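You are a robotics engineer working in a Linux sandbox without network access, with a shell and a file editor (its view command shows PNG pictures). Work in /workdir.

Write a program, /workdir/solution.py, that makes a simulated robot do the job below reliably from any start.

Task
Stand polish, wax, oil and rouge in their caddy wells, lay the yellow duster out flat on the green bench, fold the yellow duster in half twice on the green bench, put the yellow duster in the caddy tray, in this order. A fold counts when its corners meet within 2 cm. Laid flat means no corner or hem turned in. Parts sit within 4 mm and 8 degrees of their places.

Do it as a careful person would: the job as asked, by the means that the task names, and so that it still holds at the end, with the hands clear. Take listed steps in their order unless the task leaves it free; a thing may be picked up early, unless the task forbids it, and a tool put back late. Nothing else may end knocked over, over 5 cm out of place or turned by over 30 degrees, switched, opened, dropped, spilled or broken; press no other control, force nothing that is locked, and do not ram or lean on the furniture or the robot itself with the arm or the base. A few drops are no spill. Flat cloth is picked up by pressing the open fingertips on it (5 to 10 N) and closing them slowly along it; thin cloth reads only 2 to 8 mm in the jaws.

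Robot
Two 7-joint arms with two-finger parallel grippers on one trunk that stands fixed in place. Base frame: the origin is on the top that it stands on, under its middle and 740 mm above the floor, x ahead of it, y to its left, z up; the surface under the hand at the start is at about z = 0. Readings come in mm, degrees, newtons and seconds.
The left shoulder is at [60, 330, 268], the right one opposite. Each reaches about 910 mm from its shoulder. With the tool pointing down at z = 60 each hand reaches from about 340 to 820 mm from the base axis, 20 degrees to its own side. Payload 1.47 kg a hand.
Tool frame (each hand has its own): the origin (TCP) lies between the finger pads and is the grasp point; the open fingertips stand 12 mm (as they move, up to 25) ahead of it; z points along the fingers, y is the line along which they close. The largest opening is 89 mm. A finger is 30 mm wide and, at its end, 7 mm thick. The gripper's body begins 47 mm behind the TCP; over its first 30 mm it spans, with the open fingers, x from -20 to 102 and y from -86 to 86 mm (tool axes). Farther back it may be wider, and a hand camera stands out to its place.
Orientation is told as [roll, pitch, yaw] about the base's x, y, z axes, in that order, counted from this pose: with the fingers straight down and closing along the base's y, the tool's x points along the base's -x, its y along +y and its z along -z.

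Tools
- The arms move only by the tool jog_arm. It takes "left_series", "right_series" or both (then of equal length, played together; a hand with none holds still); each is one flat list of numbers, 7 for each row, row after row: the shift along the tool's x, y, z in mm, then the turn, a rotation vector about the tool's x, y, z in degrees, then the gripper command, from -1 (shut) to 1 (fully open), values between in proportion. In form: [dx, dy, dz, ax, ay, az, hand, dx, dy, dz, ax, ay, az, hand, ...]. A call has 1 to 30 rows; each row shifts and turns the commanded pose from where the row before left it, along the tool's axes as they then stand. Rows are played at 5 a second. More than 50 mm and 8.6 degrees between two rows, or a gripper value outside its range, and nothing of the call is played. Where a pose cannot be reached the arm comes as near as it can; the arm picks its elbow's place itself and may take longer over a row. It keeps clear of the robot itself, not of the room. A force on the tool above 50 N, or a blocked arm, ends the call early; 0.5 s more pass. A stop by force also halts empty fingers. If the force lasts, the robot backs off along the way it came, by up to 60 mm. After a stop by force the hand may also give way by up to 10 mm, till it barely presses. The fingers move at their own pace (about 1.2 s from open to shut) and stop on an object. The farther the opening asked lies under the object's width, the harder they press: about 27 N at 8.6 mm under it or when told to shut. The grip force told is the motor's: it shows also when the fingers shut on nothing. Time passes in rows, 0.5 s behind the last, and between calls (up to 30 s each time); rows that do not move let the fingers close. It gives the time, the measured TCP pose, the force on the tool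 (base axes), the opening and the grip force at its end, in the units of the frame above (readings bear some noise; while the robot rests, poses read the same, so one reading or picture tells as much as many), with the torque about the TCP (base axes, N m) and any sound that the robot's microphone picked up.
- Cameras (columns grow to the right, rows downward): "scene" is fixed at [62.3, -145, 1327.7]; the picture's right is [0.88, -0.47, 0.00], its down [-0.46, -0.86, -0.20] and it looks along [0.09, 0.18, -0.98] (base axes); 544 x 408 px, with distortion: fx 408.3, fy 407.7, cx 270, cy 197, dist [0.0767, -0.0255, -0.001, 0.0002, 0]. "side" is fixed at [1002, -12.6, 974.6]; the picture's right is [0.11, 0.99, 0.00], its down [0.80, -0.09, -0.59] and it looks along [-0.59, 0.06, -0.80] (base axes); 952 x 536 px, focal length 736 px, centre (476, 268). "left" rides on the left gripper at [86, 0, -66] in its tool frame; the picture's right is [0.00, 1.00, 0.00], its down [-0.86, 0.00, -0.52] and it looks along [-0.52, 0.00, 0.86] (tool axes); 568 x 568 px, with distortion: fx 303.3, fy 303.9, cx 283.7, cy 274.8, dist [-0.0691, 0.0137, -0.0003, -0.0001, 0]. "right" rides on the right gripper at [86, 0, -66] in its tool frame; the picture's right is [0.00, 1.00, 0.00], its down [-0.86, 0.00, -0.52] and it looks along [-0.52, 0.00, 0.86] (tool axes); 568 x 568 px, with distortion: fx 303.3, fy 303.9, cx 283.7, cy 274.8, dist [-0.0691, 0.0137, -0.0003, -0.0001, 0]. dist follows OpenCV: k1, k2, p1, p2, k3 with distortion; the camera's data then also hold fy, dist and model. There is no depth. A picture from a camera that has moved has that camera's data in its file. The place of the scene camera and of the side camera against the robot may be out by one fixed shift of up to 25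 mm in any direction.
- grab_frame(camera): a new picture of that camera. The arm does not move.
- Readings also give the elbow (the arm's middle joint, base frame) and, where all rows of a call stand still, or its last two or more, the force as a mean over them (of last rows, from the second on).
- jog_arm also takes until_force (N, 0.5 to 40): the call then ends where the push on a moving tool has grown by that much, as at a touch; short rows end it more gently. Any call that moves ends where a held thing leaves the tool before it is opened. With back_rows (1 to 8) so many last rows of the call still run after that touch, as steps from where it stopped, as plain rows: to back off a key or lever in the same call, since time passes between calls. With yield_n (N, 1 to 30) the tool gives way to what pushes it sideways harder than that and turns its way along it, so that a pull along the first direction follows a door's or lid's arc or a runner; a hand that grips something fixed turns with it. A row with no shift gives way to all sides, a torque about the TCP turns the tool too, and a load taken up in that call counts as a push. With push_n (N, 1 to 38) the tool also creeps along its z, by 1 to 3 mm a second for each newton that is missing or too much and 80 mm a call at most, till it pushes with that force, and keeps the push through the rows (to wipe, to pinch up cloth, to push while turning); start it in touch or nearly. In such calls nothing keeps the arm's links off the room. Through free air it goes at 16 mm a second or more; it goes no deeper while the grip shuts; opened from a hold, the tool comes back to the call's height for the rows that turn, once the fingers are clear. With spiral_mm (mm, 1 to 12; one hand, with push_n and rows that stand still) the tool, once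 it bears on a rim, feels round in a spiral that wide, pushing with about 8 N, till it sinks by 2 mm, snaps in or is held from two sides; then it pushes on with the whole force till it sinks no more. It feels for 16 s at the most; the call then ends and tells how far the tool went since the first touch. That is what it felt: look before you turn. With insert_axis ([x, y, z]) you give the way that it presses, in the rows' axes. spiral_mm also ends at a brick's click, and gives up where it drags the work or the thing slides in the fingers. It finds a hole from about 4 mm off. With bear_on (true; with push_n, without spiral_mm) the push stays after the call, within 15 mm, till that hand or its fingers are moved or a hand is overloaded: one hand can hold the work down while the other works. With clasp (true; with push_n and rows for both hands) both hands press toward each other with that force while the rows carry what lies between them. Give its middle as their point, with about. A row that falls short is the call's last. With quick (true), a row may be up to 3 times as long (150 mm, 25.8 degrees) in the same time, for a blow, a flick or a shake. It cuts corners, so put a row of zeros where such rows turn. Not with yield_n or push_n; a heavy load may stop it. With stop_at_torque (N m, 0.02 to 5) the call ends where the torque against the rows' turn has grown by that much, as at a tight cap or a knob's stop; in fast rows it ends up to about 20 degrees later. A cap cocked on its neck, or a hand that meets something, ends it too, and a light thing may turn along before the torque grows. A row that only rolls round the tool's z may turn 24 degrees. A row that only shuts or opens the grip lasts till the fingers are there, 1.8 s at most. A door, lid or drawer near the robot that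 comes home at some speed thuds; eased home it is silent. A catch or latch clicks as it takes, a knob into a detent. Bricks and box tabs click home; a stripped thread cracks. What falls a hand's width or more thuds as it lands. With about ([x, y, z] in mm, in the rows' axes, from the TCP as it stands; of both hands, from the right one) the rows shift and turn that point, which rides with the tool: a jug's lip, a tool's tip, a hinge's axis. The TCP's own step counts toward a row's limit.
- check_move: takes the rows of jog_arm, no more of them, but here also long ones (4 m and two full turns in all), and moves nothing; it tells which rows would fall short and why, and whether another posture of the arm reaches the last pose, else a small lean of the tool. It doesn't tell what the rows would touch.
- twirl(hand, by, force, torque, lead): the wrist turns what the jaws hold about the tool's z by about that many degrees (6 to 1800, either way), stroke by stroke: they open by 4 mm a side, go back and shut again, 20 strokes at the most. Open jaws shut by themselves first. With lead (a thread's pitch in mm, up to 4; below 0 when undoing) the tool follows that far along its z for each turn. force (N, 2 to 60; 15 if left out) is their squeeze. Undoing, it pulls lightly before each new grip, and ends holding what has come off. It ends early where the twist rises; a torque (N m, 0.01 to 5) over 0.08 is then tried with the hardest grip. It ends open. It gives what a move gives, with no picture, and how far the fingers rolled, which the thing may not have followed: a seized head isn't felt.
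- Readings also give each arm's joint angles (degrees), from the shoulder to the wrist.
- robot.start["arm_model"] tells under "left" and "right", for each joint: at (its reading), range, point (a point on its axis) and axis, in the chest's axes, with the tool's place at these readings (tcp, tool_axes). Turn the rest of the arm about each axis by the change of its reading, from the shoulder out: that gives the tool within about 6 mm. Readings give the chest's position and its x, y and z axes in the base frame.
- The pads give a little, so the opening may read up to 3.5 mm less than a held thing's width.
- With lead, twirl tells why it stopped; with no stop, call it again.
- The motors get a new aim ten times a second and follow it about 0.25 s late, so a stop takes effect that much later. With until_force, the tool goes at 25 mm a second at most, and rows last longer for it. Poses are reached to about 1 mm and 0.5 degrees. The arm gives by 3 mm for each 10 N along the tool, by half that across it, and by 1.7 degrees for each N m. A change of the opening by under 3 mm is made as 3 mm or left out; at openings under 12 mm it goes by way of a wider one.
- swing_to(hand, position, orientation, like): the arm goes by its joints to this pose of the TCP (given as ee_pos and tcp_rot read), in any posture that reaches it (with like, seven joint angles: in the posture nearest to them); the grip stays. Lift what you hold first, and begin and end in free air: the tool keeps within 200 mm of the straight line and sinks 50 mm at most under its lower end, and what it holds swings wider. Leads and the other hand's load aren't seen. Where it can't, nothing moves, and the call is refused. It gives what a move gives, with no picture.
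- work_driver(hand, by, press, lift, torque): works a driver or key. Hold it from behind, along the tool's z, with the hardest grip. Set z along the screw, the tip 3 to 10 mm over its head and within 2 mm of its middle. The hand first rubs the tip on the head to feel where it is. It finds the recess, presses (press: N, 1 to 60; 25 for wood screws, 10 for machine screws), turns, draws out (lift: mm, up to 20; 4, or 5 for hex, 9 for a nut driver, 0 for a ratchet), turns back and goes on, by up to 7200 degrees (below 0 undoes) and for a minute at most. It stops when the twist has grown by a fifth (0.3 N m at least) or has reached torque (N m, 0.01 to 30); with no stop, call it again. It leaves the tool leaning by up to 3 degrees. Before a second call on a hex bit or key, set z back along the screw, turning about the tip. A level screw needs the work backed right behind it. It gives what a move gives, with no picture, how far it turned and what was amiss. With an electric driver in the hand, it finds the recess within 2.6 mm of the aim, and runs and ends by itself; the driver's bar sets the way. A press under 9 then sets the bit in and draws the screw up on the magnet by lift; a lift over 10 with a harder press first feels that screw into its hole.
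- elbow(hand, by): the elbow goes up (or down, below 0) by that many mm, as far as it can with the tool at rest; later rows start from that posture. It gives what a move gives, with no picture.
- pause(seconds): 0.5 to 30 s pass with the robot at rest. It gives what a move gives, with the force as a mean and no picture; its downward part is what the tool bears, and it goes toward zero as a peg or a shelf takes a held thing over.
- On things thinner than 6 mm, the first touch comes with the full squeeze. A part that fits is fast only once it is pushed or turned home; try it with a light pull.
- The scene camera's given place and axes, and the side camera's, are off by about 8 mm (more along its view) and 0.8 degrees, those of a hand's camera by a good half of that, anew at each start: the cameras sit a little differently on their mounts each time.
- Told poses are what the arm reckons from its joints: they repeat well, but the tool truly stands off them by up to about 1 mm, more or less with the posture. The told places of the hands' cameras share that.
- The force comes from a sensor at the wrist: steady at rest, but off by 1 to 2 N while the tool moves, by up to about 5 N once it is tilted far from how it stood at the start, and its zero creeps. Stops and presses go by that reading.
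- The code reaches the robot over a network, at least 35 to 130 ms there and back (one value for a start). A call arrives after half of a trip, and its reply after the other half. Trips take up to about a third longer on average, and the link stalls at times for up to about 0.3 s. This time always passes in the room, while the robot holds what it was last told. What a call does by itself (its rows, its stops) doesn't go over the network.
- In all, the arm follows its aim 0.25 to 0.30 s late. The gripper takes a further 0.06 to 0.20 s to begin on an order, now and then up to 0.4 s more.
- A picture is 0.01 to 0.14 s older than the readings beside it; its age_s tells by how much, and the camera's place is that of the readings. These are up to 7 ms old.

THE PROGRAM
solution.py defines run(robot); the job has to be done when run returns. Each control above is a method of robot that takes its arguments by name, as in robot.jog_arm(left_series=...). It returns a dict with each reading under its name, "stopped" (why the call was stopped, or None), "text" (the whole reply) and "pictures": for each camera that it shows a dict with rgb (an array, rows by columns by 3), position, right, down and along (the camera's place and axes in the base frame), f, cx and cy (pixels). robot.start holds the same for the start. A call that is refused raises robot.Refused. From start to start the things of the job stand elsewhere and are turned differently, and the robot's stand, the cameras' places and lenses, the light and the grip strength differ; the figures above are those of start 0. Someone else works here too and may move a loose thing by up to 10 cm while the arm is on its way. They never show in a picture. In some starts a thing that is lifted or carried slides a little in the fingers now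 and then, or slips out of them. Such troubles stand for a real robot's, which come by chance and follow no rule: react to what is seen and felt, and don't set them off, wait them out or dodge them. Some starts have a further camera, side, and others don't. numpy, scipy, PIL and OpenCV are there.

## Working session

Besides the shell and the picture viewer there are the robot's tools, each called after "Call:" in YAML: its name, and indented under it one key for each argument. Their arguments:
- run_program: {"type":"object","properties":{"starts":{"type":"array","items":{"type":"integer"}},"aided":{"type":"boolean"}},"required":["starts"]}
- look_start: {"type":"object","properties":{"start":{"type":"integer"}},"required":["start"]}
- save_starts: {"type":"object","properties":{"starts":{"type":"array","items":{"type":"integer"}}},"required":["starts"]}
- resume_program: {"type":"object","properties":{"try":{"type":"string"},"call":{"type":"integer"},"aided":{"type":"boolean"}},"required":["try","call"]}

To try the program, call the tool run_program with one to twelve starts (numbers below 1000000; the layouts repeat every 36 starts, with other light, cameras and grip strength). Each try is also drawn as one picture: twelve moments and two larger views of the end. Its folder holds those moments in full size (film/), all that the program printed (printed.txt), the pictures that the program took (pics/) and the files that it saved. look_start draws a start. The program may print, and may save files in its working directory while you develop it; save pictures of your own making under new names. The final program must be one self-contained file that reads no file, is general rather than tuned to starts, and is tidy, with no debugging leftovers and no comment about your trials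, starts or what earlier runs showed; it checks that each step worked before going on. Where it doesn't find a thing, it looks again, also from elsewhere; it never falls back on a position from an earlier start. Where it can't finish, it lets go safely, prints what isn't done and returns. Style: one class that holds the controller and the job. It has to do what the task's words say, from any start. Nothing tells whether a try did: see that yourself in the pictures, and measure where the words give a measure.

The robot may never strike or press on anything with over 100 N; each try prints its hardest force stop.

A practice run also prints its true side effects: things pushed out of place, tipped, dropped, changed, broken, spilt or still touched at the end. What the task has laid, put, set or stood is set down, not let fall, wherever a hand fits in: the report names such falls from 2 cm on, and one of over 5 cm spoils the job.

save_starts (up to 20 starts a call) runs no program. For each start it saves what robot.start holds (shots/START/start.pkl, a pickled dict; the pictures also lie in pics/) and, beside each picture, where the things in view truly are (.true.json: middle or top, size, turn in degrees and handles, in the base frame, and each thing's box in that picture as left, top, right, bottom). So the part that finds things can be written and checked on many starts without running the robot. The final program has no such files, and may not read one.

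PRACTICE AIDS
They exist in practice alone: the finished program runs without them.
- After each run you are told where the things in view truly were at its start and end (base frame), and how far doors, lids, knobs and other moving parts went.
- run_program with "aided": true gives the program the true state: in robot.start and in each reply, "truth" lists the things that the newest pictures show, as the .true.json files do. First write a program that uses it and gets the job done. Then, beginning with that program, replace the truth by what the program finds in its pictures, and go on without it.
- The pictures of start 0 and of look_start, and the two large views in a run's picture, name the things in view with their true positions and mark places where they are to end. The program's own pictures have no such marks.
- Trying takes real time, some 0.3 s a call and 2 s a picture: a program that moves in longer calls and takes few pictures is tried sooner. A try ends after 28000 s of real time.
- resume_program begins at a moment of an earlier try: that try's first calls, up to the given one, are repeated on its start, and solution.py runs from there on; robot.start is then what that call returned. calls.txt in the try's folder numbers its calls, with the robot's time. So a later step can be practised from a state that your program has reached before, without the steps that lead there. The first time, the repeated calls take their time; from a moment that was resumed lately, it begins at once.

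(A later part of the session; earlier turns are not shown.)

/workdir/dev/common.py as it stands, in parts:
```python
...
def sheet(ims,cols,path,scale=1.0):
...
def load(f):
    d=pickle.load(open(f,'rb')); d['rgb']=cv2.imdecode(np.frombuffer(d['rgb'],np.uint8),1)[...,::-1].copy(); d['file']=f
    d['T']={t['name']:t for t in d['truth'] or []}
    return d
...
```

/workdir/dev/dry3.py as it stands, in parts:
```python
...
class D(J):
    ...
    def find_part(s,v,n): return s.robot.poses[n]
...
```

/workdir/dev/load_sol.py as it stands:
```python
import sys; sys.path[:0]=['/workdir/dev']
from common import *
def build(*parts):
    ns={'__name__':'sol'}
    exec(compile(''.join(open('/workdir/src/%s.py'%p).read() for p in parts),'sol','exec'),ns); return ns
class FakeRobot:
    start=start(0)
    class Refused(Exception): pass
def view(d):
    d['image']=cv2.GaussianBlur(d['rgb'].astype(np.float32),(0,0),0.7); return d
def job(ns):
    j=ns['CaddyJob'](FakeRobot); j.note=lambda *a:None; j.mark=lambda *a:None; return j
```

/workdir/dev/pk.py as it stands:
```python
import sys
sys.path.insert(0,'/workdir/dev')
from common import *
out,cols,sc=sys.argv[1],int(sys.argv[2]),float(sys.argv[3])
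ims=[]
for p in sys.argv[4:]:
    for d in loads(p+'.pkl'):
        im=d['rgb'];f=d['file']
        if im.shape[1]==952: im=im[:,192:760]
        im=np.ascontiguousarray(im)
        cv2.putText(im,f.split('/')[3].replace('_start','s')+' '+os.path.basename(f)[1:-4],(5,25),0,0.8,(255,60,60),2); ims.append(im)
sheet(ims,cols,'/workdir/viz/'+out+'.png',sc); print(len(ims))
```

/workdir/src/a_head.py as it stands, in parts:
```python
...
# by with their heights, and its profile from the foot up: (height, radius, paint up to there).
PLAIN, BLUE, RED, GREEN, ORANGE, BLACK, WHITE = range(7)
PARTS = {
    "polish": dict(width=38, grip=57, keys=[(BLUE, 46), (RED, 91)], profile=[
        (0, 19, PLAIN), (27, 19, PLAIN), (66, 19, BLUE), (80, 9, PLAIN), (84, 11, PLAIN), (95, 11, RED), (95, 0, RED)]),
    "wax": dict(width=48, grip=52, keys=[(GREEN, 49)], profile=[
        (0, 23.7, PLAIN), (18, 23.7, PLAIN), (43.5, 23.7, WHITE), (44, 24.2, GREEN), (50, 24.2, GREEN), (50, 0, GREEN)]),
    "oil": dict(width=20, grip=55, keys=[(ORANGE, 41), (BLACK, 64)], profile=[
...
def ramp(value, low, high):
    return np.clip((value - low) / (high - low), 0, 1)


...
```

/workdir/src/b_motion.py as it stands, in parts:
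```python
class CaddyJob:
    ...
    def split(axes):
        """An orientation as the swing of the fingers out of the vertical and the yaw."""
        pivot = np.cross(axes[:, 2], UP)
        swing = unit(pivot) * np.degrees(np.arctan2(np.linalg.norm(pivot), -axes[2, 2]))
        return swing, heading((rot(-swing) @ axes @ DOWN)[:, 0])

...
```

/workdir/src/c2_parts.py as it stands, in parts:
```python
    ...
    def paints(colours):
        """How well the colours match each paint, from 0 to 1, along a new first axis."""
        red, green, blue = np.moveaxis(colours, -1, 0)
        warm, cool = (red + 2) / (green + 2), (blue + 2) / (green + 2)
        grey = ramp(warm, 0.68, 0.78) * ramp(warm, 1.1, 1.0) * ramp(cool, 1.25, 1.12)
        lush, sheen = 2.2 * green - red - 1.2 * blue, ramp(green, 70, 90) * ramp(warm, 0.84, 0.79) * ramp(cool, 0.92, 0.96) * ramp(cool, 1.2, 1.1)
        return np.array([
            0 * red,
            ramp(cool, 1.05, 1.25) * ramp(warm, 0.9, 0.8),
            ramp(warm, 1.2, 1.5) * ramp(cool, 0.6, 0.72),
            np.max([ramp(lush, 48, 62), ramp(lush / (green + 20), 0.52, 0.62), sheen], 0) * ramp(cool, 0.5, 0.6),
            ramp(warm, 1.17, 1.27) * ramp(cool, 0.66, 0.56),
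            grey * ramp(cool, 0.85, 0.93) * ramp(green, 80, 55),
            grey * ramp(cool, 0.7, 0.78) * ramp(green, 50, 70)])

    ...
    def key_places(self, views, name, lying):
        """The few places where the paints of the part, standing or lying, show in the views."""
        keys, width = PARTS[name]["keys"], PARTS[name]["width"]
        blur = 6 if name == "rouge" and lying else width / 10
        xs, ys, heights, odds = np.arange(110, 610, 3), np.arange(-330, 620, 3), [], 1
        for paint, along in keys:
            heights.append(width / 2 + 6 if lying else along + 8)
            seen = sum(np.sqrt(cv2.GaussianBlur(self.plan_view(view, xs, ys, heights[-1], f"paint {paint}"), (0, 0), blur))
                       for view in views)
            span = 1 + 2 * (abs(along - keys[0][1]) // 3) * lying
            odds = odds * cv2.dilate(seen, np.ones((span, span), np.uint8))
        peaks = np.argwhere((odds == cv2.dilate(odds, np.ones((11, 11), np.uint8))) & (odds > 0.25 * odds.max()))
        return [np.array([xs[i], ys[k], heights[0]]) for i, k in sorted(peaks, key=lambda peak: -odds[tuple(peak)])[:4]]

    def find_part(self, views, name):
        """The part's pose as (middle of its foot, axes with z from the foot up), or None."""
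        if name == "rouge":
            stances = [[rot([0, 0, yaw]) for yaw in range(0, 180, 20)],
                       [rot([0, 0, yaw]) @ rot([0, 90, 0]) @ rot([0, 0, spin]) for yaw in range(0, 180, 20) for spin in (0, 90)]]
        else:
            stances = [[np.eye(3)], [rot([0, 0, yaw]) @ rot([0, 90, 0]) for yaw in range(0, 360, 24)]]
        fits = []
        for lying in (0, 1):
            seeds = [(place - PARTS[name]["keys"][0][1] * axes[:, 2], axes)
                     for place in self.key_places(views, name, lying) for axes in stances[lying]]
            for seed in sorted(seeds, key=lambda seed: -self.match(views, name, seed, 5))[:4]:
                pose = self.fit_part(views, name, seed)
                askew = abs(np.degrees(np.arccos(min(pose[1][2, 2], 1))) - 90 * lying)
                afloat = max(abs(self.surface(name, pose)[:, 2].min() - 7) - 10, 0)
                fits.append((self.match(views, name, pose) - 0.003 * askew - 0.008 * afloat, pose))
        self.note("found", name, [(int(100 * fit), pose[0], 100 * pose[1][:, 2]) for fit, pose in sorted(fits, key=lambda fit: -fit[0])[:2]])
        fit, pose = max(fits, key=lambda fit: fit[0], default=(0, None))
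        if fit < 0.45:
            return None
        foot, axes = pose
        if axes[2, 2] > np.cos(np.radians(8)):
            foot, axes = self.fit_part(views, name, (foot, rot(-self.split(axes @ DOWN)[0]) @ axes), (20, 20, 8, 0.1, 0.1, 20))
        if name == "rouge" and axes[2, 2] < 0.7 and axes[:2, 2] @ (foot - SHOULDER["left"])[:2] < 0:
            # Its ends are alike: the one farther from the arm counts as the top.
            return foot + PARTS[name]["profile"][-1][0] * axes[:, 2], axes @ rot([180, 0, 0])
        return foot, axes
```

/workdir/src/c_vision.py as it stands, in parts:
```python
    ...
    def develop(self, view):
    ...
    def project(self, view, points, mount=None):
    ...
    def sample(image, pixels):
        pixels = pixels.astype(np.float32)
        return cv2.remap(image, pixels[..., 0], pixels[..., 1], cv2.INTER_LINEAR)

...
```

View /workdir/viz/w14.png

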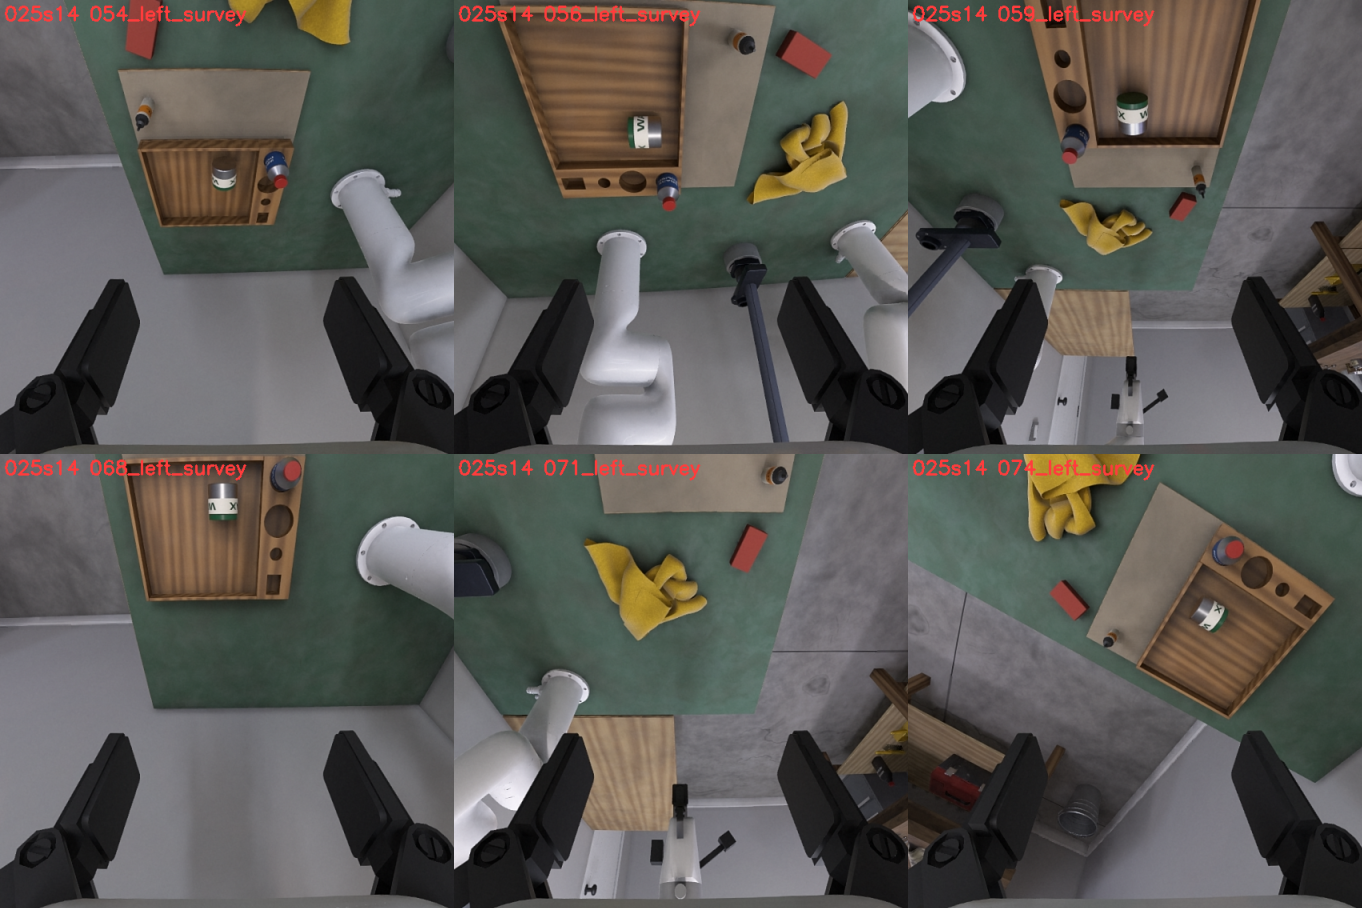

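```bash
cd /workdir; ls dev; ls runs | sed 's/_start.*//' | uniq -c | tr '\n' ' '; cat > dev/tipped.py <<'E'
import sys; sys.path.insert(0,'/workdir/dev')
from common import *
import collections
FULL = dict(polish='brass polish bottle', wax='wax tin', oil='small oil bottle', rouge='red rouge bar')
out=[]
for run in sorted(glob.glob('/workdir/runs/0[12]*_start*')):
    fs=sorted(glob.glob(run+'/p*_left_*.pkl'))
    grp=[]
    for f in fs+['end']:
        if f.endswith('survey.pkl'): grp.append(f); continue
        if len(grp)>=3:
            ds=[pickle.load(open(g,'rb')) for g in grp[:3]]
            T={}
            for d in ds: T.update({t['name']:t for t in d['truth'] or []})
            for n,full in FULL.items():
                t=T.get(full)
                if t and t.get('tilt',0)>20 and n!='rouge': out.append((grp[:3],n,t))
        grp=[]
seen=set()
for g,n,t in out:
    k=(g[0].split('/')[3],n,tuple(t['centre']))
    if k in seen: continue
    seen.add(k); print(g[0].split('/',3)[3],n,t['centre'],t['yaw'],t['tilt'])
pickle.dump(out,open('/workdir/exp/tipped.pkl','wb'))
E
python3 dev/tipped.py
```

```text
a.py
closeups.py
common.py
dry.py
dry2.py
dry3.py
dry4.py
dry5.py
dry6.py
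load_sol.py
looks.py
m005.pkl
mounts.pkl
pics.py
pk.py
recs.py
seq.py
t_cal.py
t_cal2.py
t_col.py
t_corner.py
t_elbow.py
t_feat.py
t_hover.py
t_items.py
t_miss.py
t_over.py
t_paint.py
t_prof.py
t_see.py
t_surv.py
t_yel.py
vis.py
      1 003       4 004       8 005       6 006      12 007       2 008      12 009       1 010       1 011       1 012       1 013       1 014       1 015      12 016       1 017      12 018       1 019       1 020      12 021      12 022       1 023       1 024      12 025 018_start1/p003_left_survey.pkl polish [189.0, 266.0, 19.0] -92.0 90
018_start1/p024_left_survey.pkl polish [439.0, 382.0, 33.0] -1.0 90
018_start19/p004_left_survey.pkl polish [336.0, 57.0, 19.0] 178.0 90
018_start19/p022_left_survey.pkl polish [335.0, 57.0, 19.0] 178.0 90
018_start29/p002_left_survey.pkl polish [303.0, 55.0, 19.0] 2.0 90
018_start29/p002_left_survey.pkl wax [437.0, 110.0, 32.0] -99.0 23
018_start3/p002_left_survey.pkl polish [352.0, 49.0, 19.0] 4.0 90
018_start3/p020_left_survey.pkl polish [442.0, 279.0, 43.0] 10.0 77
018_start3/p039_left_survey.pkl polish [440.0, 388.0, 33.0] 0.0 90
018_start30/p003_left_survey.pkl polish [223.0, 52.0, 19.0] 155.0 90
018_start34/p002_left_survey.pkl polish [205.0, 54.0, 19.0] 176.0 90
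018_start7/p004_left_survey.pkl polish [188.0, 167.0, 19.0] 90.0 90
018_start7/p039_left_survey.pkl polish [439.0, 384.0, 33.0] 180.0 90
018_start7/p055_left_survey.pkl polish [439.0, 307.0, 33.0] -180.0 90
021_start39/p002_left_survey.pkl polish [352.0, 49.0, 19.0] 4.0 90
021_start55/p003_left_survey.pkl polish [336.0, 57.0, 19.0] 178.0 90
021_start55/p026_left_survey.pkl polish [342.0, 57.0, 19.0] 178.0 90
021_start65/p002_left_survey.pkl polish [303.0, 55.0, 19.0] 2.0 90
021_start65/p002_left_survey.pkl wax [437.0, 110.0, 32.0] -99.0 23
021_start65/p026_left_survey.pkl polish [313.0, 57.0, 19.0] 2.0 90
021_start66/p002_left_survey.pkl polish [223.0, 52.0, 19.0] 155.0 90
021_start70/p004_left_survey.pkl polish [205.0, 54.0, 19.0] 176.0 90
022_start14/p022_left_survey.pkl polish [369.0, 269.0, 33.0] 1.0 90
022_start14/p037_left_survey.pkl polish [504.0, 300.0, 33.0] 29.0 90
022_start14/p050_left_survey.pkl polish [502.0, 299.0, 33.0] 29.0 90
022_start14/p144_left_survey.pkl wax [420.0, 238.0, 38.0] 180.0 90
022_start14/p200_left_survey.pkl polish [501.0, 299.0, 33.0] 29.0 90
022_start6/p039_left_survey.pkl wax [388.0, 73.0, 24.0] 14.0 90
022_start6/p092_left_survey.pkl oil [449.0, 325.0, 24.0] -175.0 90
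025_start1/p003_left_survey.pkl polish [189.0, 266.0, 19.0] -92.0 90
025_start1/p026_left_survey.pkl polish [438.0, 385.0, 33.0] -1.0 90
025_start14/p054_left_survey.pkl wax [386.0, 249.0, 38.0] 0.0 90
025_start14/p136_left_survey.pkl wax [379.0, 250.0, 38.0] 2.0 90
025_start19/p004_left_survey.pkl polish [336.0, 57.0, 19.0] 178.0 90
025_start19/p031_left_survey.pkl polish [342.0, 57.0, 19.0] 178.0 90
025_start19/p101_left_survey.pkl wax [371.0, 192.0, 33.0] 0.0 90
025_start19/p155_left_survey.pkl oil [588.0, 202.0, 12.0] 126.0 100
025_start19/p170_left_survey.pkl oil [1295.0, -137.0, -730.0] 141.0 90
025_start3/p002_left_survey.pkl polish [352.0, 49.0, 19.0] 4.0 90
025_start7/p004_left_survey.pkl polish [188.0, 167.0, 19.0] 90.0 90
025_start7/p026_left_survey.pkl polish [439.0, 387.0, 33.0] -180.0 90
025_start7/p114_left_survey.pkl oil [383.0, 349.0, 24.0] -135.0 90
```

```bash
cd /workdir; cat > dev/t_tip.py <<'E'
import sys; sys.path.insert(0,'/workdir/dev')
from load_sol import *
import time
ns=build('a_head','b_motion','c_vision','c2_parts','d_parts','e_cloth')
cases=pickle.load(open('/workdir/exp/tipped.pkl','rb')); seen=set()
want=sys.argv[1].split(',')
ims=[]
for g,n,t in cases:
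    k=(g[0].split('/')[3],n,tuple(t['centre']))
    if k in seen or n not in want or t['centre'][2]<0: continue
    seen.add(k)
    j=job(ns); j.note=lambda *a: print('   ',[(f,np.round(p).tolist(),np.round(q).tolist()) for f,p,q in a[2]])
    first=load(sorted(glob.glob(os.path.dirname(g[0])+'/p*_left_survey.pkl'))[0]); j.develop(first)
    ds=[load(f) for f in g]
    last=load(sorted(glob.glob(os.path.dirname(g[0])+'/p*_left_*.pkl'))[-1])
    j.mount=last['mount']; j.caddy=ds[-1]['caddy'] if ds[-1]['caddy'] is not None else last['caddy']
    views=[j.develop(dict(d,opening=88)) for d in ds]
    print(g[0].split('/',3)[3],n,t['centre'],t['yaw'],t['tilt']); t0=time.time()
    p=j.find_part(views,n)
    if p is not None: print('    err',np.round(p[0]+p[1][:,2]*t['size'][2]/2-t['centre'],1),'%.1fs'%(time.time()-t0))
    if n=='wax':
        row=[]
        for v in views:
            u,w=j.project(v,np.array(t['centre'])).astype(int); 
            pad=lambda im:np.pad(im,((50,300),(50,50),(0,0)))[w:w+100,u:u+100]
            row+=[pad(v['rgb']),pad(np.dstack([v['paint 6']*255,v['paint 3']*255,v['paint 6']*0]).astype(np.uint8))]
        ims+=row
if ims: sheet(ims,6,'/workdir/viz/tip.png',2.2)
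E
python3 dev/t_tip.py wax
```

```text
018_start29/p002_left_survey.pkl wax [437.0, 110.0, 32.0] -99.0 23
    [(82, [436.0, 118.0, 9.0], [-1.0, -36.0, 93.0]), (48, [444.0, 141.0, 14.0], [-15.0, -76.0, 63.0])]
    err [-1.2 -1.   0. ] 0.6s
021_start65/p002_left_survey.pkl wax [437.0, 110.0, 32.0] -99.0 23
    [(70, [439.0, 120.0, 9.0], [-1.0, -37.0, 93.0]), (45, [435.0, 139.0, 14.0], [7.0, -71.0, 70.0])]
    err [2.1 1.  0.4] 0.6s
022_start14/p144_left_survey.pkl wax [420.0, 238.0, 38.0] 180.0 90
    [(34, [260.0, -166.0, 27.0], [69.0, 72.0, -6.0]), (24, [314.0, -100.0, 10.0], [-21.0, -27.0, 94.0])]
022_start6/p039_left_survey.pkl wax [388.0, 73.0, 24.0] 14.0 90
    [(78, [383.0, 99.0, 25.0], [23.0, -97.0, 2.0]), (78, [383.0, 99.0, 25.0], [23.0, -97.0, 2.0])]
    err [0.5 1.6 1.3] 0.6s
025_start14/p054_left_survey.pkl wax [386.0, 249.0, 38.0] 0.0 90
    [(22, [318.0, -104.0, 10.0], [-26.0, -28.0, 93.0]), (20, [280.0, -163.0, 5.0], [43.0, 79.0, 44.0])]
025_start14/p136_left_survey.pkl wax [379.0, 250.0, 38.0] 2.0 90
    [(33, [317.0, -98.0, 15.0], [-39.0, -32.0, 86.0]), (4, [550.0, -73.0, 9.0], [-2.0, 1.0, 100.0])]
025_start19/p101_left_survey.pkl wax [371.0, 192.0, 33.0] 0.0 90
    [(69, [371.0, 219.0, 34.0], [-1.0, -100.0, -2.0]), (69, [371.0, 219.0, 34.0], [-0.0, -100.0, -1.0])]
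    err [-0.4  2.1  0.9] 0.6s
```

View /workdir/viz/tip.png

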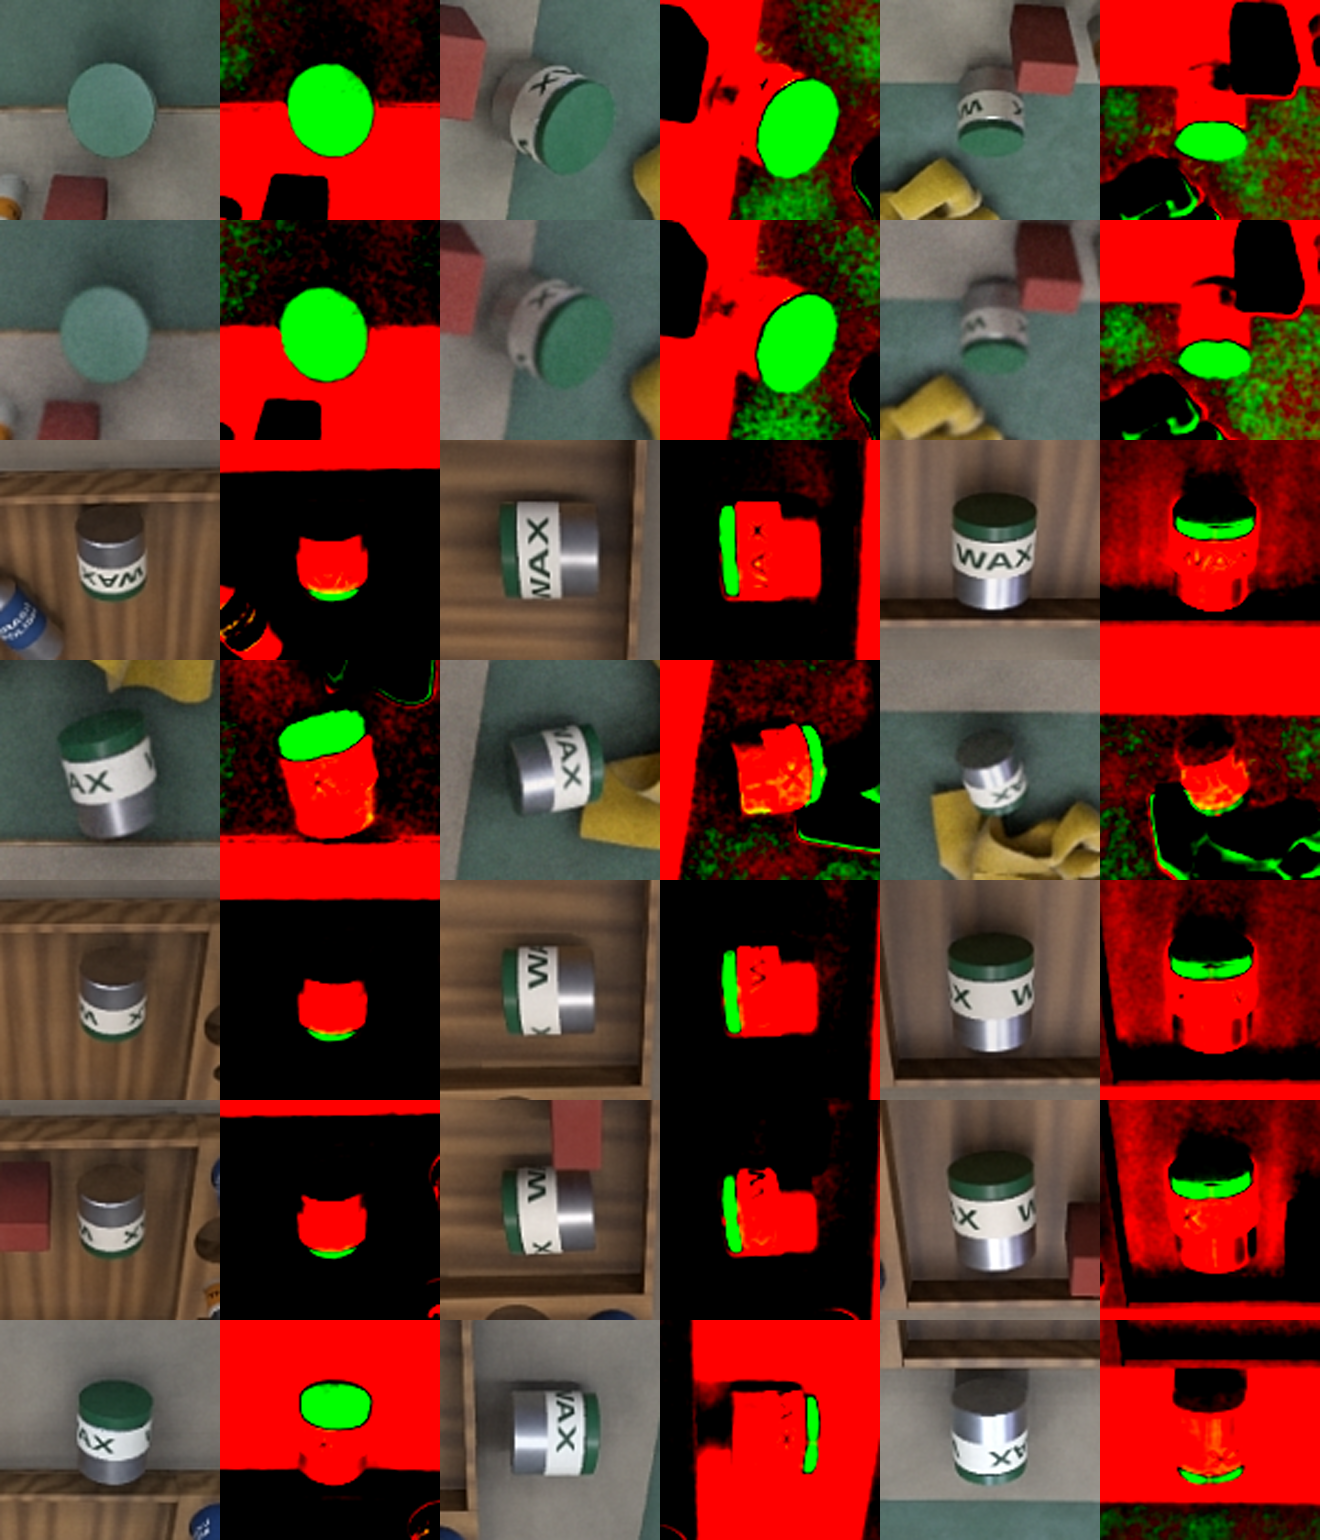

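```bash
cd /workdir; cp -r src exp/src_025; python3 - <<'E'
import re
p='src/a_head.py'; s=open(p).read()
s=s.replace("PLAIN, BLUE, RED, GREEN, ORANGE, BLACK, WHITE = range(7)","PLAIN, BLUE, RED, GREEN, ORANGE, BLACK, WHITE, BRIGHT = range(8)")
s=s.replace('''"wax": dict(width=48, grip=52, keys=[(GREEN, 49)], profile=[''','''"wax": dict(width=48, grip=52, keys=[(GREEN, 49)], lying=[(BRIGHT, 31), (GREEN, 49)], profile=[''')
open(p,'w').write(s)
p='src/c2_parts.py'; s=open(p).read()
s=s.replace('''            grey * ramp(cool, 0.7, 0.78) * ramp(green, 50, 70)])''','''            grey * ramp(cool, 0.7, 0.78) * ramp(green, 50, 70),
            grey * ramp(cool, 0.7, 0.78) * ramp(green, 110, 190)])''')
s=s.replace('''        """The few places where the paints of the part, standing or lying, show in the views."""
        keys, width = PARTS[name]["keys"], PARTS[name]["width"]
''','''        """The few places where the paints of the part, standing or lying, show in the views, and their height on it."""
        keys, width = PARTS[name].get("lying" * lying, PARTS[name]["keys"]), PARTS[name]["width"]
''')
s=s.replace('''        return [np.array([xs[i], ys[k], heights[0]]) for i, k in sorted(peaks, key=lambda peak: -odds[tuple(peak)])[:4]]''',
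'''        return [(np.array([xs[i], ys[k], heights[0]]), keys[0][1]) for i, k in sorted(peaks, key=lambda peak: -odds[tuple(peak)])[:4]]''')
s=s.replace('''            seeds = [(place - PARTS[name]["keys"][0][1] * axes[:, 2], axes)
                     for place in self.key_places(views, name, lying) for axes in stances[lying]]''','''            seeds = [(place - along * axes[:, 2], axes) for place, along in self.key_places(views, name, lying) for axes in stances[lying]]''')
open(p,'w').write(s)
E
sed -i "s/v\['paint 6'\]\*255,v/v['paint 7']*255,v/" dev/t_tip.py; python3 dev/t_tip.py wax,oil
```

```text
018_start29/p002_left_survey.pkl wax [437.0, 110.0, 32.0] -99.0 23
    [(82, [436.0, 118.0, 9.0], [-1.0, -36.0, 93.0]), (46, [444.0, 143.0, 15.0], [-16.0, -79.0, 60.0])]
    err [-1.2 -1.   0. ] 0.8s
021_start65/p002_left_survey.pkl wax [437.0, 110.0, 32.0] -99.0 23
    [(70, [439.0, 120.0, 9.0], [-1.0, -37.0, 93.0]), (28, [273.0, 99.0, 37.0], [71.0, -67.0, -21.0])]
    err [2.1 1.  0.4] 0.8s
022_start14/p144_left_survey.pkl wax [420.0, 238.0, 38.0] 180.0 90
    [(55, [421.0, 212.0, 39.0], [-2.0, 100.0, -0.0]), (54, [421.0, 212.0, 39.0], [-1.0, 100.0, -1.0])]
    err [ 0.5 -0.7  0.4] 1.1s
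022_start6/p039_left_survey.pkl wax [388.0, 73.0, 24.0] 14.0 90
    [(78, [383.0, 99.0, 25.0], [23.0, -97.0, 1.0]), (77, [382.0, 99.0, 25.0], [24.0, -97.0, 2.0])]
    err [0.5 1.6 1.3] 0.8s
022_start6/p092_left_survey.pkl oil [449.0, 325.0, 24.0] -175.0 90
    [(73, [454.0, 281.0, 24.0], [-10.0, 100.0, -3.0]), (73, [454.0, 281.0, 24.0], [-9.0, 100.0, -3.0])]
    err [ 0.4 -0.  -0.7] 0.8s
025_start14/p054_left_survey.pkl wax [386.0, 249.0, 38.0] 0.0 90
    [(55, [386.0, 224.0, 38.0], [1.0, 100.0, 2.0]), (55, [386.0, 224.0, 39.0], [-0.0, 100.0, 0.0])]
    err [ 0.  -0.1  0.8] 1.4s
025_start14/p136_left_survey.pkl wax [379.0, 250.0, 38.0] 2.0 90
    [(50, [381.0, 224.0, 39.0], [-3.0, 100.0, -2.0]), (49, [379.0, 227.0, 33.0], [1.0, 99.0, 13.0])]
    err [ 1.  -0.7  0.9] 0.8s
025_start19/p101_left_survey.pkl wax [371.0, 192.0, 33.0] 0.0 90
    [(69, [371.0, 219.0, 34.0], [-0.0, -100.0, -2.0]), (69, [371.0, 219.0, 34.0], [-1.0, -100.0, -1.0])]
    err [-0.5  2.1  0.8] 0.7s
025_start19/p155_left_survey.pkl oil [588.0, 202.0, 12.0] 126.0 100
    [(63, [546.0, 186.0, 21.0], [91.0, 37.0, -18.0]), (62, [546.0, 186.0, 21.0], [91.0, 38.0, -18.0])]
    err [-2.   0.3  0.7] 0.7s
025_start7/p114_left_survey.pkl oil [383.0, 349.0, 24.0] -135.0 90
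    [(74, [414.0, 319.0, 26.0], [-70.0, 71.0, -4.0]), (74, [414.0, 320.0, 26.0], [-71.0, 71.0, -4.0])]
    err [-0.4  1.7  0.1] 0.8s
```

```bash
cd /workdir; cat > dev/t_lid.py <<'E'
import sys; sys.path.insert(0,'/workdir/dev')
from load_sol import *
ns=build('a_head','b_motion','c_vision','c2_parts','d_parts','e_cloth')
for run,fs,c in (('022_start14',['p144','p146','p149'],[421,262,39]),('025_start14',['p054','p056','p059'],[386,274,38]),('025_start14',['p136','p138','p140'],[379,274,38])):
    j=job(ns); al=sorted(glob.glob('/workdir/runs/%s/p*_left_survey.pkl'%run)); j.develop(load(al[0]))
    k=[i for i,f in enumerate(al) if fs[0] in f][0]
    d=load(al[k+2]); j.mount=d['mount']; v=j.develop(dict(d,opening=88))
    P=np.array([[[c[0]+dx,c[1],c[2]+dz] for dx,dz in ((0,0),(0,15),(0,-15),(15,0),(-15,0),(30,-20),(-30,-20))]],float)
    print(np.round(j.sample(v['image'],j.project(v,P))[0]).tolist())
E
python3 dev/t_lid.py
```

```text
[[24.0, 31.0, 14.0], [24.0, 38.0, 21.0], [22.0, 28.0, 12.0], [26.0, 33.0, 17.0], [25.0, 33.0, 15.0], [130.0, 122.0, 98.0], [116.0, 111.0, 94.0]]
[[25.0, 31.0, 15.0], [24.0, 34.0, 17.0], [20.0, 25.0, 11.0], [25.0, 31.0, 15.0], [22.0, 29.0, 12.0], [104.0, 98.0, 83.0], [108.0, 102.0, 85.0]]
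[[27.0, 35.0, 17.0], [29.0, 42.0, 23.0], [24.0, 29.0, 12.0], [28.0, 36.0, 18.0], [26.0, 34.0, 16.0], [116.0, 111.0, 91.0], [109.0, 105.0, 89.0]]
```

```bash
cd /workdir; python3 - <<'E'
p='src/c2_parts.py'; s=open(p).read()
old=s[s.index("        lush, sheen ="):s.index("            ramp(warm, 1.17, 1.27)")]
new='''        lush = 2.2 * green - red - 1.2 * blue
        lit = np.maximum(ramp(lush, 48, 62), ramp(lush / (green + 20), 0.52, 0.62)) * ramp(cool, 0.5, 0.6)
        sheen = ramp(green, 70, 90) * ramp(warm, 0.84, 0.79) * ramp(cool, 0.92, 0.96) * ramp(cool, 1.2, 1.1)
        shaded = ramp(green, 58, 46) * ramp(warm, 0.96, 0.88) * ramp(cool, 0.7, 0.62)
        return np.array([
            0 * red,
            ramp(cool, 1.05, 1.25) * ramp(warm, 0.9, 0.8),
            ramp(warm, 1.2, 1.5) * ramp(cool, 0.6, 0.72),
            np.max([lit, sheen, shaded], 0),
'''
s=s.replace(old,new); open(p,'w').write(s)
E
python3 dev/t_tip.py wax; cat dev/t_items.py | head -50; cat dev/t_surv.py
```

```text
018_start29/p002_left_survey.pkl wax [437.0, 110.0, 32.0] -99.0 23
    [(82, [436.0, 118.0, 9.0], [-1.0, -36.0, 93.0]), (46, [444.0, 143.0, 15.0], [-16.0, -79.0, 60.0])]
    err [-1.2 -1.   0. ] 1.6s
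021_start65/p002_left_survey.pkl wax [437.0, 110.0, 32.0] -99.0 23
    [(70, [439.0, 120.0, 9.0], [-1.0, -37.0, 93.0]), (28, [273.0, 99.0, 37.0], [71.0, -67.0, -21.0])]
    err [2.1 1.  0.4] 2.3s
022_start14/p144_left_survey.pkl wax [420.0, 238.0, 38.0] 180.0 90
    [(70, [421.0, 212.0, 38.0], [-2.0, 100.0, -0.0]), (69, [421.0, 212.0, 39.0], [-1.0, 100.0, -0.0])]
    err [ 0.7 -0.6  0.4] 1.6s
022_start6/p039_left_survey.pkl wax [388.0, 73.0, 24.0] 14.0 90
    [(78, [383.0, 99.0, 25.0], [23.0, -97.0, 1.0]), (77, [383.0, 99.0, 25.0], [24.0, -97.0, 2.0])]
    err [0.5 1.6 1.3] 1.0s
025_start14/p054_left_survey.pkl wax [386.0, 249.0, 38.0] 0.0 90
    [(72, [386.0, 224.0, 39.0], [0.0, 100.0, 0.0]), (71, [386.0, 224.0, 39.0], [-0.0, 100.0, 1.0])]
    err [ 0.1 -0.3  1. ] 1.2s
025_start14/p136_left_survey.pkl wax [379.0, 250.0, 38.0] 2.0 90
    [(67, [381.0, 225.0, 38.0], [-3.0, 100.0, 1.0]), (66, [381.0, 225.0, 38.0], [-4.0, 100.0, 1.0])]
    err [ 1.  -0.1  0.5] 1.0s
025_start19/p101_left_survey.pkl wax [371.0, 192.0, 33.0] 0.0 90
    [(69, [371.0, 219.0, 34.0], [-0.0, -100.0, -2.0]), (69, [371.0, 219.0, 34.0], [-1.0, -100.0, -1.0])]
    err [-0.5  2.1  0.8] 2.2s
import sys,time; sys.path[:0]=['/workdir/dev']
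from load_sol import *
ns=build('a_head','b_motion','c_vision','c2_parts')
ds=pickle.load(open('/tmp/ds.pkl','rb'))
FULL=dict(polish='brass polish bottle',wax='wax tin',oil='small oil bottle',rouge='red rouge bar')
groups=[ds[k:k+3] for k in range(0,len(ds),3)]+[loads('005_start4/p*_left_s[123].pkl')]
def draw(j,v,name,pose,im):
    _,px,n,p=j.borders(v,name,pose)
    for a,b in zip(px,n): cv2.line(im,tuple(np.rint(a*2+0.5).astype(int)),tuple(np.rint(a*2+0.5+2*b).astype(int)),(255,255,0),1)
sel=[int(a) for a in sys.argv[1:]]; ims=[]
for g in groups:
    s=g[0].get('s',4)
    if sel and s not in sel: continue
    j=job(ns); last=[]; j.note=lambda *a:last.append(a); vs=[j.develop(dict(d,opening=88)) for d in g]; T=truth(s); t0=time.time()
    c0=j.find_caddy(vs[0]); j.caddy,j.mount,q=j.fit_caddy(vs,c0,True)
    o='%2d c0 %s c %s q %.2f'%(s,(c0-[*T['oak polishing caddy']['centre'][:2],0]).round().tolist(),(j.caddy-[*T['oak polishing caddy']['centre'][:2],0]).round(1).tolist(),q)
    I=[cv2.resize(v['rgb'],None,fx=2,fy=2) for v in vs]
    for n in FULL:
        p=j.find_part(vs,n); t=T[FULL[n]]; f=[x[0] for x in last[-1][2]]
        if p is None: o+=' | %s NONE %s'%(n,f); continue
        c=p[0]+p[1][:,2]*t['size'][2]/2
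        o+=' | %s %s t%d/%d %s'%(n[0],str((c-t['centre']).round().astype(int).tolist()).replace(' ',''),np.degrees(np.arccos(p[1][2,2])),t['tilt'],f)
        for v,im in zip(vs,I): draw(j,v,n,p,im)
    ims+=[i[:680] for i in I]
    print(o,'%.1fs'%(time.time()-t0))
if sel: sheet(ims,3,'/workdir/viz/a.png',0.55)
from t_over import *
import collections
E=collections.defaultdict(list); Q=[]
for r in sorted(glob.glob('/workdir/runs/%s_start*'%sys.argv[1])):
    ds=loads(r.split('/')[-1]+'/p*_survey.pkl'); gs=[]
    for d in ds:
        if abs(d['position'][1]+60)<10 and abs(d['position'][0]-400)<10: gs.append([])
        gs[-1].append(d)
    j=job(ns); last=[]; j.note=lambda *a:last.append(a); j.develop(dict(ds[0],opening=88)); j.mount=ds[-1]['mount']
    for g in gs:
        vs=[j.develop(dict(d,opening=88)) for d in g[:3]]; T={}
        for d in g: T.update(d['T'])
        c=T['oak polishing caddy']; j.caddy,_,q=j.fit_caddy(vs,np.r_[c['centre'][:2],c['yaw']-90]); Q.append(q)
        for n in FULL:
            if FULL[n] not in T: continue
            p=j.find_part(vs,n); t=T[FULL[n]]; f=[x[0] for x in last[-1][2]]
            if p is None: print(g[0]['file'][14:],n,'NONE',f,t['centre'],t['tilt']); continue
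            e=p[0]+p[1][:,2]*t['size'][2]/2-t['centre']; ti=np.degrees(np.arccos(min(1,p[1][2,2])))
            w=bool(j.in_well(n,p)); tw=np.linalg.norm(j.on_caddy(j.caddy,ns['WELLS'][n])[:2]-t['centre'][:2])<6
            E[n,w].append([*e,f[0]])
            if np.linalg.norm(e)>5 or abs(ti-min(t['tilt'],180-t['tilt']))>7 or w!=tw: print(g[0]['file'][14:],n,e.round(),round(ti),t['centre'],t['tilt'],f,w,tw)
for k,v in sorted(E.items()): print(k,len(v),'mean',np.mean(v,0).round(1).tolist(),'sd',np.std(v,0).round(1).tolist(),'min',np.min(v,0)[-1].round())
print(np.sort(Q)[:8].round(2))
```

```bash
cd /workdir; grep -hE "left the tool" runs/02[125]_start*/log.txt | cut -c1-200 | head -30; grep -E "oil|HITCH" runs/025_start19/log.txt | grep -v found | cut -c1-200 | head -40; (cd dev; timeout 560 python3 t_surv.py 025)
```

```text
[621 1356s 3796r] CYCLE HITCH stopped in row 1 (right hand): the held thing left the tool; the commanded pose is now the measured one
[192 458s 1165r] CYCLE HITCH stopped in row 1 (left hand): the held thing left the tool; the commanded pose is now the measured one
[16 32s 53r] HITCH stopped in row 6 (left hand): the held thing left the tool; the commanded pose is now the measured one
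[91 198s 297r] HITCH stopped in row 5 (left hand): the held thing left the tool; the commanded pose is now the measured one
[108 232s 346r] HITCH stopped in row 13 (left hand): the held thing left the tool; the commanded pose is now the measured one
[225 497s 1087r] HITCH stopped in row 1 (right hand): the held thing left the tool; the commanded pose is now the measured one
[267 597s 1348r] HITCH stopped in row 1 (left hand): the held thing left the tool; the commanded pose is now the measured one
[435 997s 2397r] CYCLE HITCH stopped in row 1 (right hand): the held thing left the tool; the commanded pose is now the measured one
[481 1092s 2605r] CYCLE HITCH stopped in row 1 (left hand): the held thing left the tool; the commanded pose is now the measured one
[504 1136s 2686r] HITCH stopped in row 1 (right hand): the held thing left the tool; the commanded pose is now the measured one
[255 572s 1594r] HITCH stopped in row 1 (right hand): the held thing left the tool; the commanded pose is now the measured one
[296 663s 1834r] HITCH stopped in row 1 (right hand): the held thing left the tool; the commanded pose is now the measured one
[356 804s 2184r] HITCH stopped in row 1 (right hand): the held thing left the tool; the commanded pose is now the measured one
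[596 1339s 3691r] HITCH stopped in row 1 (right hand): the held thing left the tool; the commanded pose is now the measured one
[423 965s 2673r] AGAIN let_go stopped in row 4 (left hand): the held thing left the tool; the commanded pose is now the measured one
[753 1800s 5002r] HITCH stopped in row 1 (left hand): the held thing left the tool; the commanded pose is now the measured one
[56 126s 238r] HITCH stopped in row 12 (left hand): the held thing left the tool; the commanded pose is now the measured one
[302 703s 1692r] HITCH stopped in row 1 (right hand): the held thing left the tool; the commanded pose is now the measured one
[364 840s 2058r] HITCH stopped in row 1 (right hand): the held thing left the tool; the commanded pose is now the measured one
[384 880s 2142r] HITCH stopped in row 1 (right hand): the held thing left the tool; the commanded pose is now the measured one
[425 971s 2377r] HITCH stopped in row 1 (right hand): the held thing left the tool; the commanded pose is now the measured one
[445 1011s 2450r] HITCH stopped in row 1 (right hand): the held thing left the tool; the commanded pose is now the measured one
[572 1310s 3234r] HITCH stopped in row 1 (right hand): the held thing left the tool; the commanded pose is now the measured one
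[634 1445s 3613r] HITCH stopped in row 1 (right hand): the held thing left the tool; the commanded pose is now the measured one
[654 1484s 3715r] HITCH stopped in row 1 (left hand): the held thing left the tool; the commanded pose is now the measured one
[75 174s 259r] HITCH stopped in row 1 (left hand): the held thing left the tool; the commanded pose is now the measured one
[245 558s 1411r] HITCH stopped in row 1 (left hand): the held thing left the tool; the commanded pose is now the measured one
[528 1185s 3190r] HITCH stopped in row 1 (left hand): the held thing left the tool; the commanded pose is now the measured one
[350 796s 2302r] CYCLE HITCH stopped in row 1 (right hand): the held thing left the tool; the commanded pose is now the measured one
[107 233s 343r] HITCH stopped in row 6 (left hand): the held thing left the tool; the commanded pose is now the measured one
[27 54s 132r] HITCH the duster lay against the polish
[82 193s 367r] HITCH stopped in row 7 (left hand): the held thing left the tool; the commanded pose is now the measured one
[97 232s 434r] HITCH stopped in row 13 (left hand): the held thing left the tool; the commanded pose is now the measured one
[144 338s 619r] plans oil [[-7.0, 100, 0, 8.6], [-6.3, 280, 0, 8.6]]
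[147 348s 628r] PART oil_hover [512.0, 170.0, 53.0] 90.0 0
[147 348s 628r] hover oil [512.0, 170.7, 9.0] [0.0, -0.0, 100.0] 66.0
[150 361s 641r] gripped oil 19.8 [511.8, 171.8, 64.4] [-0.2, 0.0, 0.2]
[151 364s 644r] HITCH stopped in row 9 (left hand): the held thing left the tool; the commanded pose is now the measured one
[159 376s 665r] plans oil [[18.4, 179.0, 72, 15.6], [41.8, 179.0, 105, 32.5]]
[162 385s 674r] PART oil_hover [588.0, 202.0, 12.0] 126.0 100
[162 385s 674r] hover oil [545.9, 185.1, 19.6] [90.7, 38.9, -16.0] 88.5
[165 393s 683r] gripped oil 19.5 [598.6, 207.1, 32.9] [0.1, -0.2, 0.4]
[166 395s 686r] HITCH stopped in row 7 (left hand): the held thing left the tool; the commanded pose is now the measured one
[234 566s 921r] MISSING ['oil']
[323 795s 1780r] HITCH stopped in row 1 (right hand): the held thing left the tool; the commanded pose is now the measured one
[335 824s 1839r] HITCH stopped in row 1 (right hand): the held thing left the tool; the commanded pose is now the measured one
[365 885s 1968r] HITCH stopped in row 1 (right hand): the held thing left the tool; the commanded pose is now the measured one
[425 1025s 2423r] CYCLE HITCH the duster's corners do not meet
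025_start11/p104_left_survey.pkl rouge [-0.  9. -6.] 0 [277.0, 421.0, 49.0] 0 [55, 53] False True
025_start19/p155_left_survey.pkl oil [-2.  0.  1.] 101 [588.0, 202.0, 12.0] 100 [63, 62] False False
025_start19/p170_left_survey.pkl oil NONE [22, 21] [1295.0, -137.0, -730.0] 90
025_start19/p176_left_survey.pkl oil NONE [21, 21] [1295.0, -137.0, -730.0] 90
025_start19/p190_left_survey.pkl oil NONE [22, 21] [1295.0, -137.0, -730.0] 90
025_start19/p196_left_survey.pkl oil NONE [32, 28] [1295.0, -137.0, -730.0] 90
025_start19/p211_left_survey.pkl oil NONE [27, 26] [1295.0, -137.0, -730.0] 90
025_start19/p230_left_survey.pkl oil NONE [23, 23] [1295.0, -137.0, -730.0] 90
('oil', False) 60 mean [0.0, 0.2, -0.1, 64.5] sd [0.7, 0.9, 0.5, 4.5] min 55.0
('oil', True) 32 mean [0.7, -0.3, 1.2, 63.8] sd [0.9, 0.7, 0.8, 4.4] min 54.0
('polish', False) 19 mean [-0.1, 0.3, 0.0, 84.9] sd [0.8, 0.8, 0.5, 5.0] min 76.0
('polish', True) 79 mean [-0.1, 0.0, -0.1, 80.4] sd [0.7, 0.6, 0.4, 2.4] min 72.0
('rouge', False) 86 mean [0.2, 0.2, 0.5, 93.2] sd [0.9, 1.4, 0.9, 6.0] min 55.0
('rouge', True) 12 mean [-0.1, 0.2, 0.1, 81.3] sd [1.2, 0.6, 0.7, 6.5] min 75.0
('wax', False) 49 mean [-0.1, 0.0, -0.2, 74.5] sd [0.8, 0.9, 0.6, 7.5] min 57.0
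('wax', True) 49 mean [-0.3, 0.3, -0.2, 70.4] sd [1.0, 0.6, 0.4, 7.9] min 53.0
[0.68 0.69 0.74 0.74 0.76 0.78 0.79 0.8 ]
```

```bash
cd /workdir; cat src/x7.py; cat src/x6.py; sed -n 180,192p runs/025_start13/calls.txt | cut -c1-150; grep -E "bench|caddy" runs/025_start13/log.txt | tail -3; python3 dev/pk.py f2 4 0.6 '025_start*/p*lifted2'
```

```text
FULL = dict(polish='brass polish bottle', wax='wax tin', oil='small oil bottle', rouge='red rouge bar')
class X(Dev):
    def picture(self):
        v = Dev.picture(self); key = self.tag.split("_")[0]
        if key in FULL:
            t = self.tr(FULL[key])
            if t: self.note("PART", self.tag, t["centre"], t["yaw"], t["tilt"])
        elif key != "survey" and self.tr("duster"):
            t = self.tr("duster"); c = np.array(t["own_corners"])
            self.note("TRUE", self.tag, c.astype(int), t["top_z"], 100 * t["lies_open"], "max", np.linalg.norm(c - c[:, None], axis=2).max())
        return v
def run(robot):
    j = X(robot); j.rng = rng = np.random.default_rng(int(robot.start["pictures"]["left"]["rgb"].sum()))
    j.v = dict(ahead=14)
    try: j.note("MISSING", j.persist(j.fill_wells))
    except Hitch as e: j.note("FAILED", e)
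    j.measure_bench()
    while time.time() - j.t0 < 3400 and j.rounds > 0:
        j.v = dict(ahead=int(rng.choice([14, 30, 46])), w1=int(rng.choice([50, 60])), in2=int(rng.choice([13, 22])), inset=int(rng.choice([4, 10])), finish=int(rng.choice([0, 1])))
        j.note("VARIANT", j.v); j.rounds = 16
        try:
            ring = j.spread()
            if j.v["finish"]:
                c = j.quadrangle(ring)[0]; far = np.argmax((c + np.roll(c, -1, 0))[:, 0]); a, b = c[(far + 1) % 4], c[far]
                j.note("FINISH")
                j.spread_once(ring, {"left": j.corner_grip(ring, a, b, 54, j.v["ahead"]), "right": j.corner_grip(ring, b, a, 54, j.v["ahead"])}, {"left": 180, "right": 0}, 54)
                ring = j.spread()
            j.note("FLAT")
            j.stow(j.fold_again(j.fold_once(j.quadrangle(ring)[0])))
            j.note("STOWED")
        except Hitch as e:
            j.note("CYCLE HITCH", e); j.rounds = 16
            try: j.persist(j.let_go)
            except Hitch as e: j.note("FAILED", e); break
FULL = dict(polish='brass polish bottle', wax='wax tin', oil='small oil bottle', rouge='red rouge bar')
class X(Dev):
    def picture(self):
        v = Dev.picture(self); key = self.tag.split("_")[0]
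        t = self.tr(FULL[key]) if key in FULL else None
        if t: self.note("TRUE", self.tag, t["centre"], t["yaw"], t["tilt"])
        return v
def run(robot):
    j = X(robot); rng = np.random.default_rng(1)
    try: j.note("MISSING", j.fill_wells(rng))
    except Hitch as e: j.note("FAILED", e)
180 419.1 s grab_frame
181 423.0 s jog_arm
182 425.9 s jog_arm
183 429.3 s jog_arm
184 429.5 s grab_frame
185 432.3 s jog_arm
186 433.6 s jog_arm
187 435.5 s jog_arm
188 436.8 s jog_arm
189 446.3 s jog_arm
190 447.7 s jog_arm
191 447.9 s grab_frame
192 450.0 s jog_arm
[104 235s 416r] caddy [399.9, 350.8, -0.2] [3.0, 0.1, 17.0, 0.3, -0.3, 0.8] 79.5
[106 241s 427r] TRUE bench [[414, -21, 2], [493, -63, 1], [342, -51, 44], [289, -4, 1]] 55.0 22.0 max 212.4
[106 241s 427r] bench 596.0 118.0
7
```

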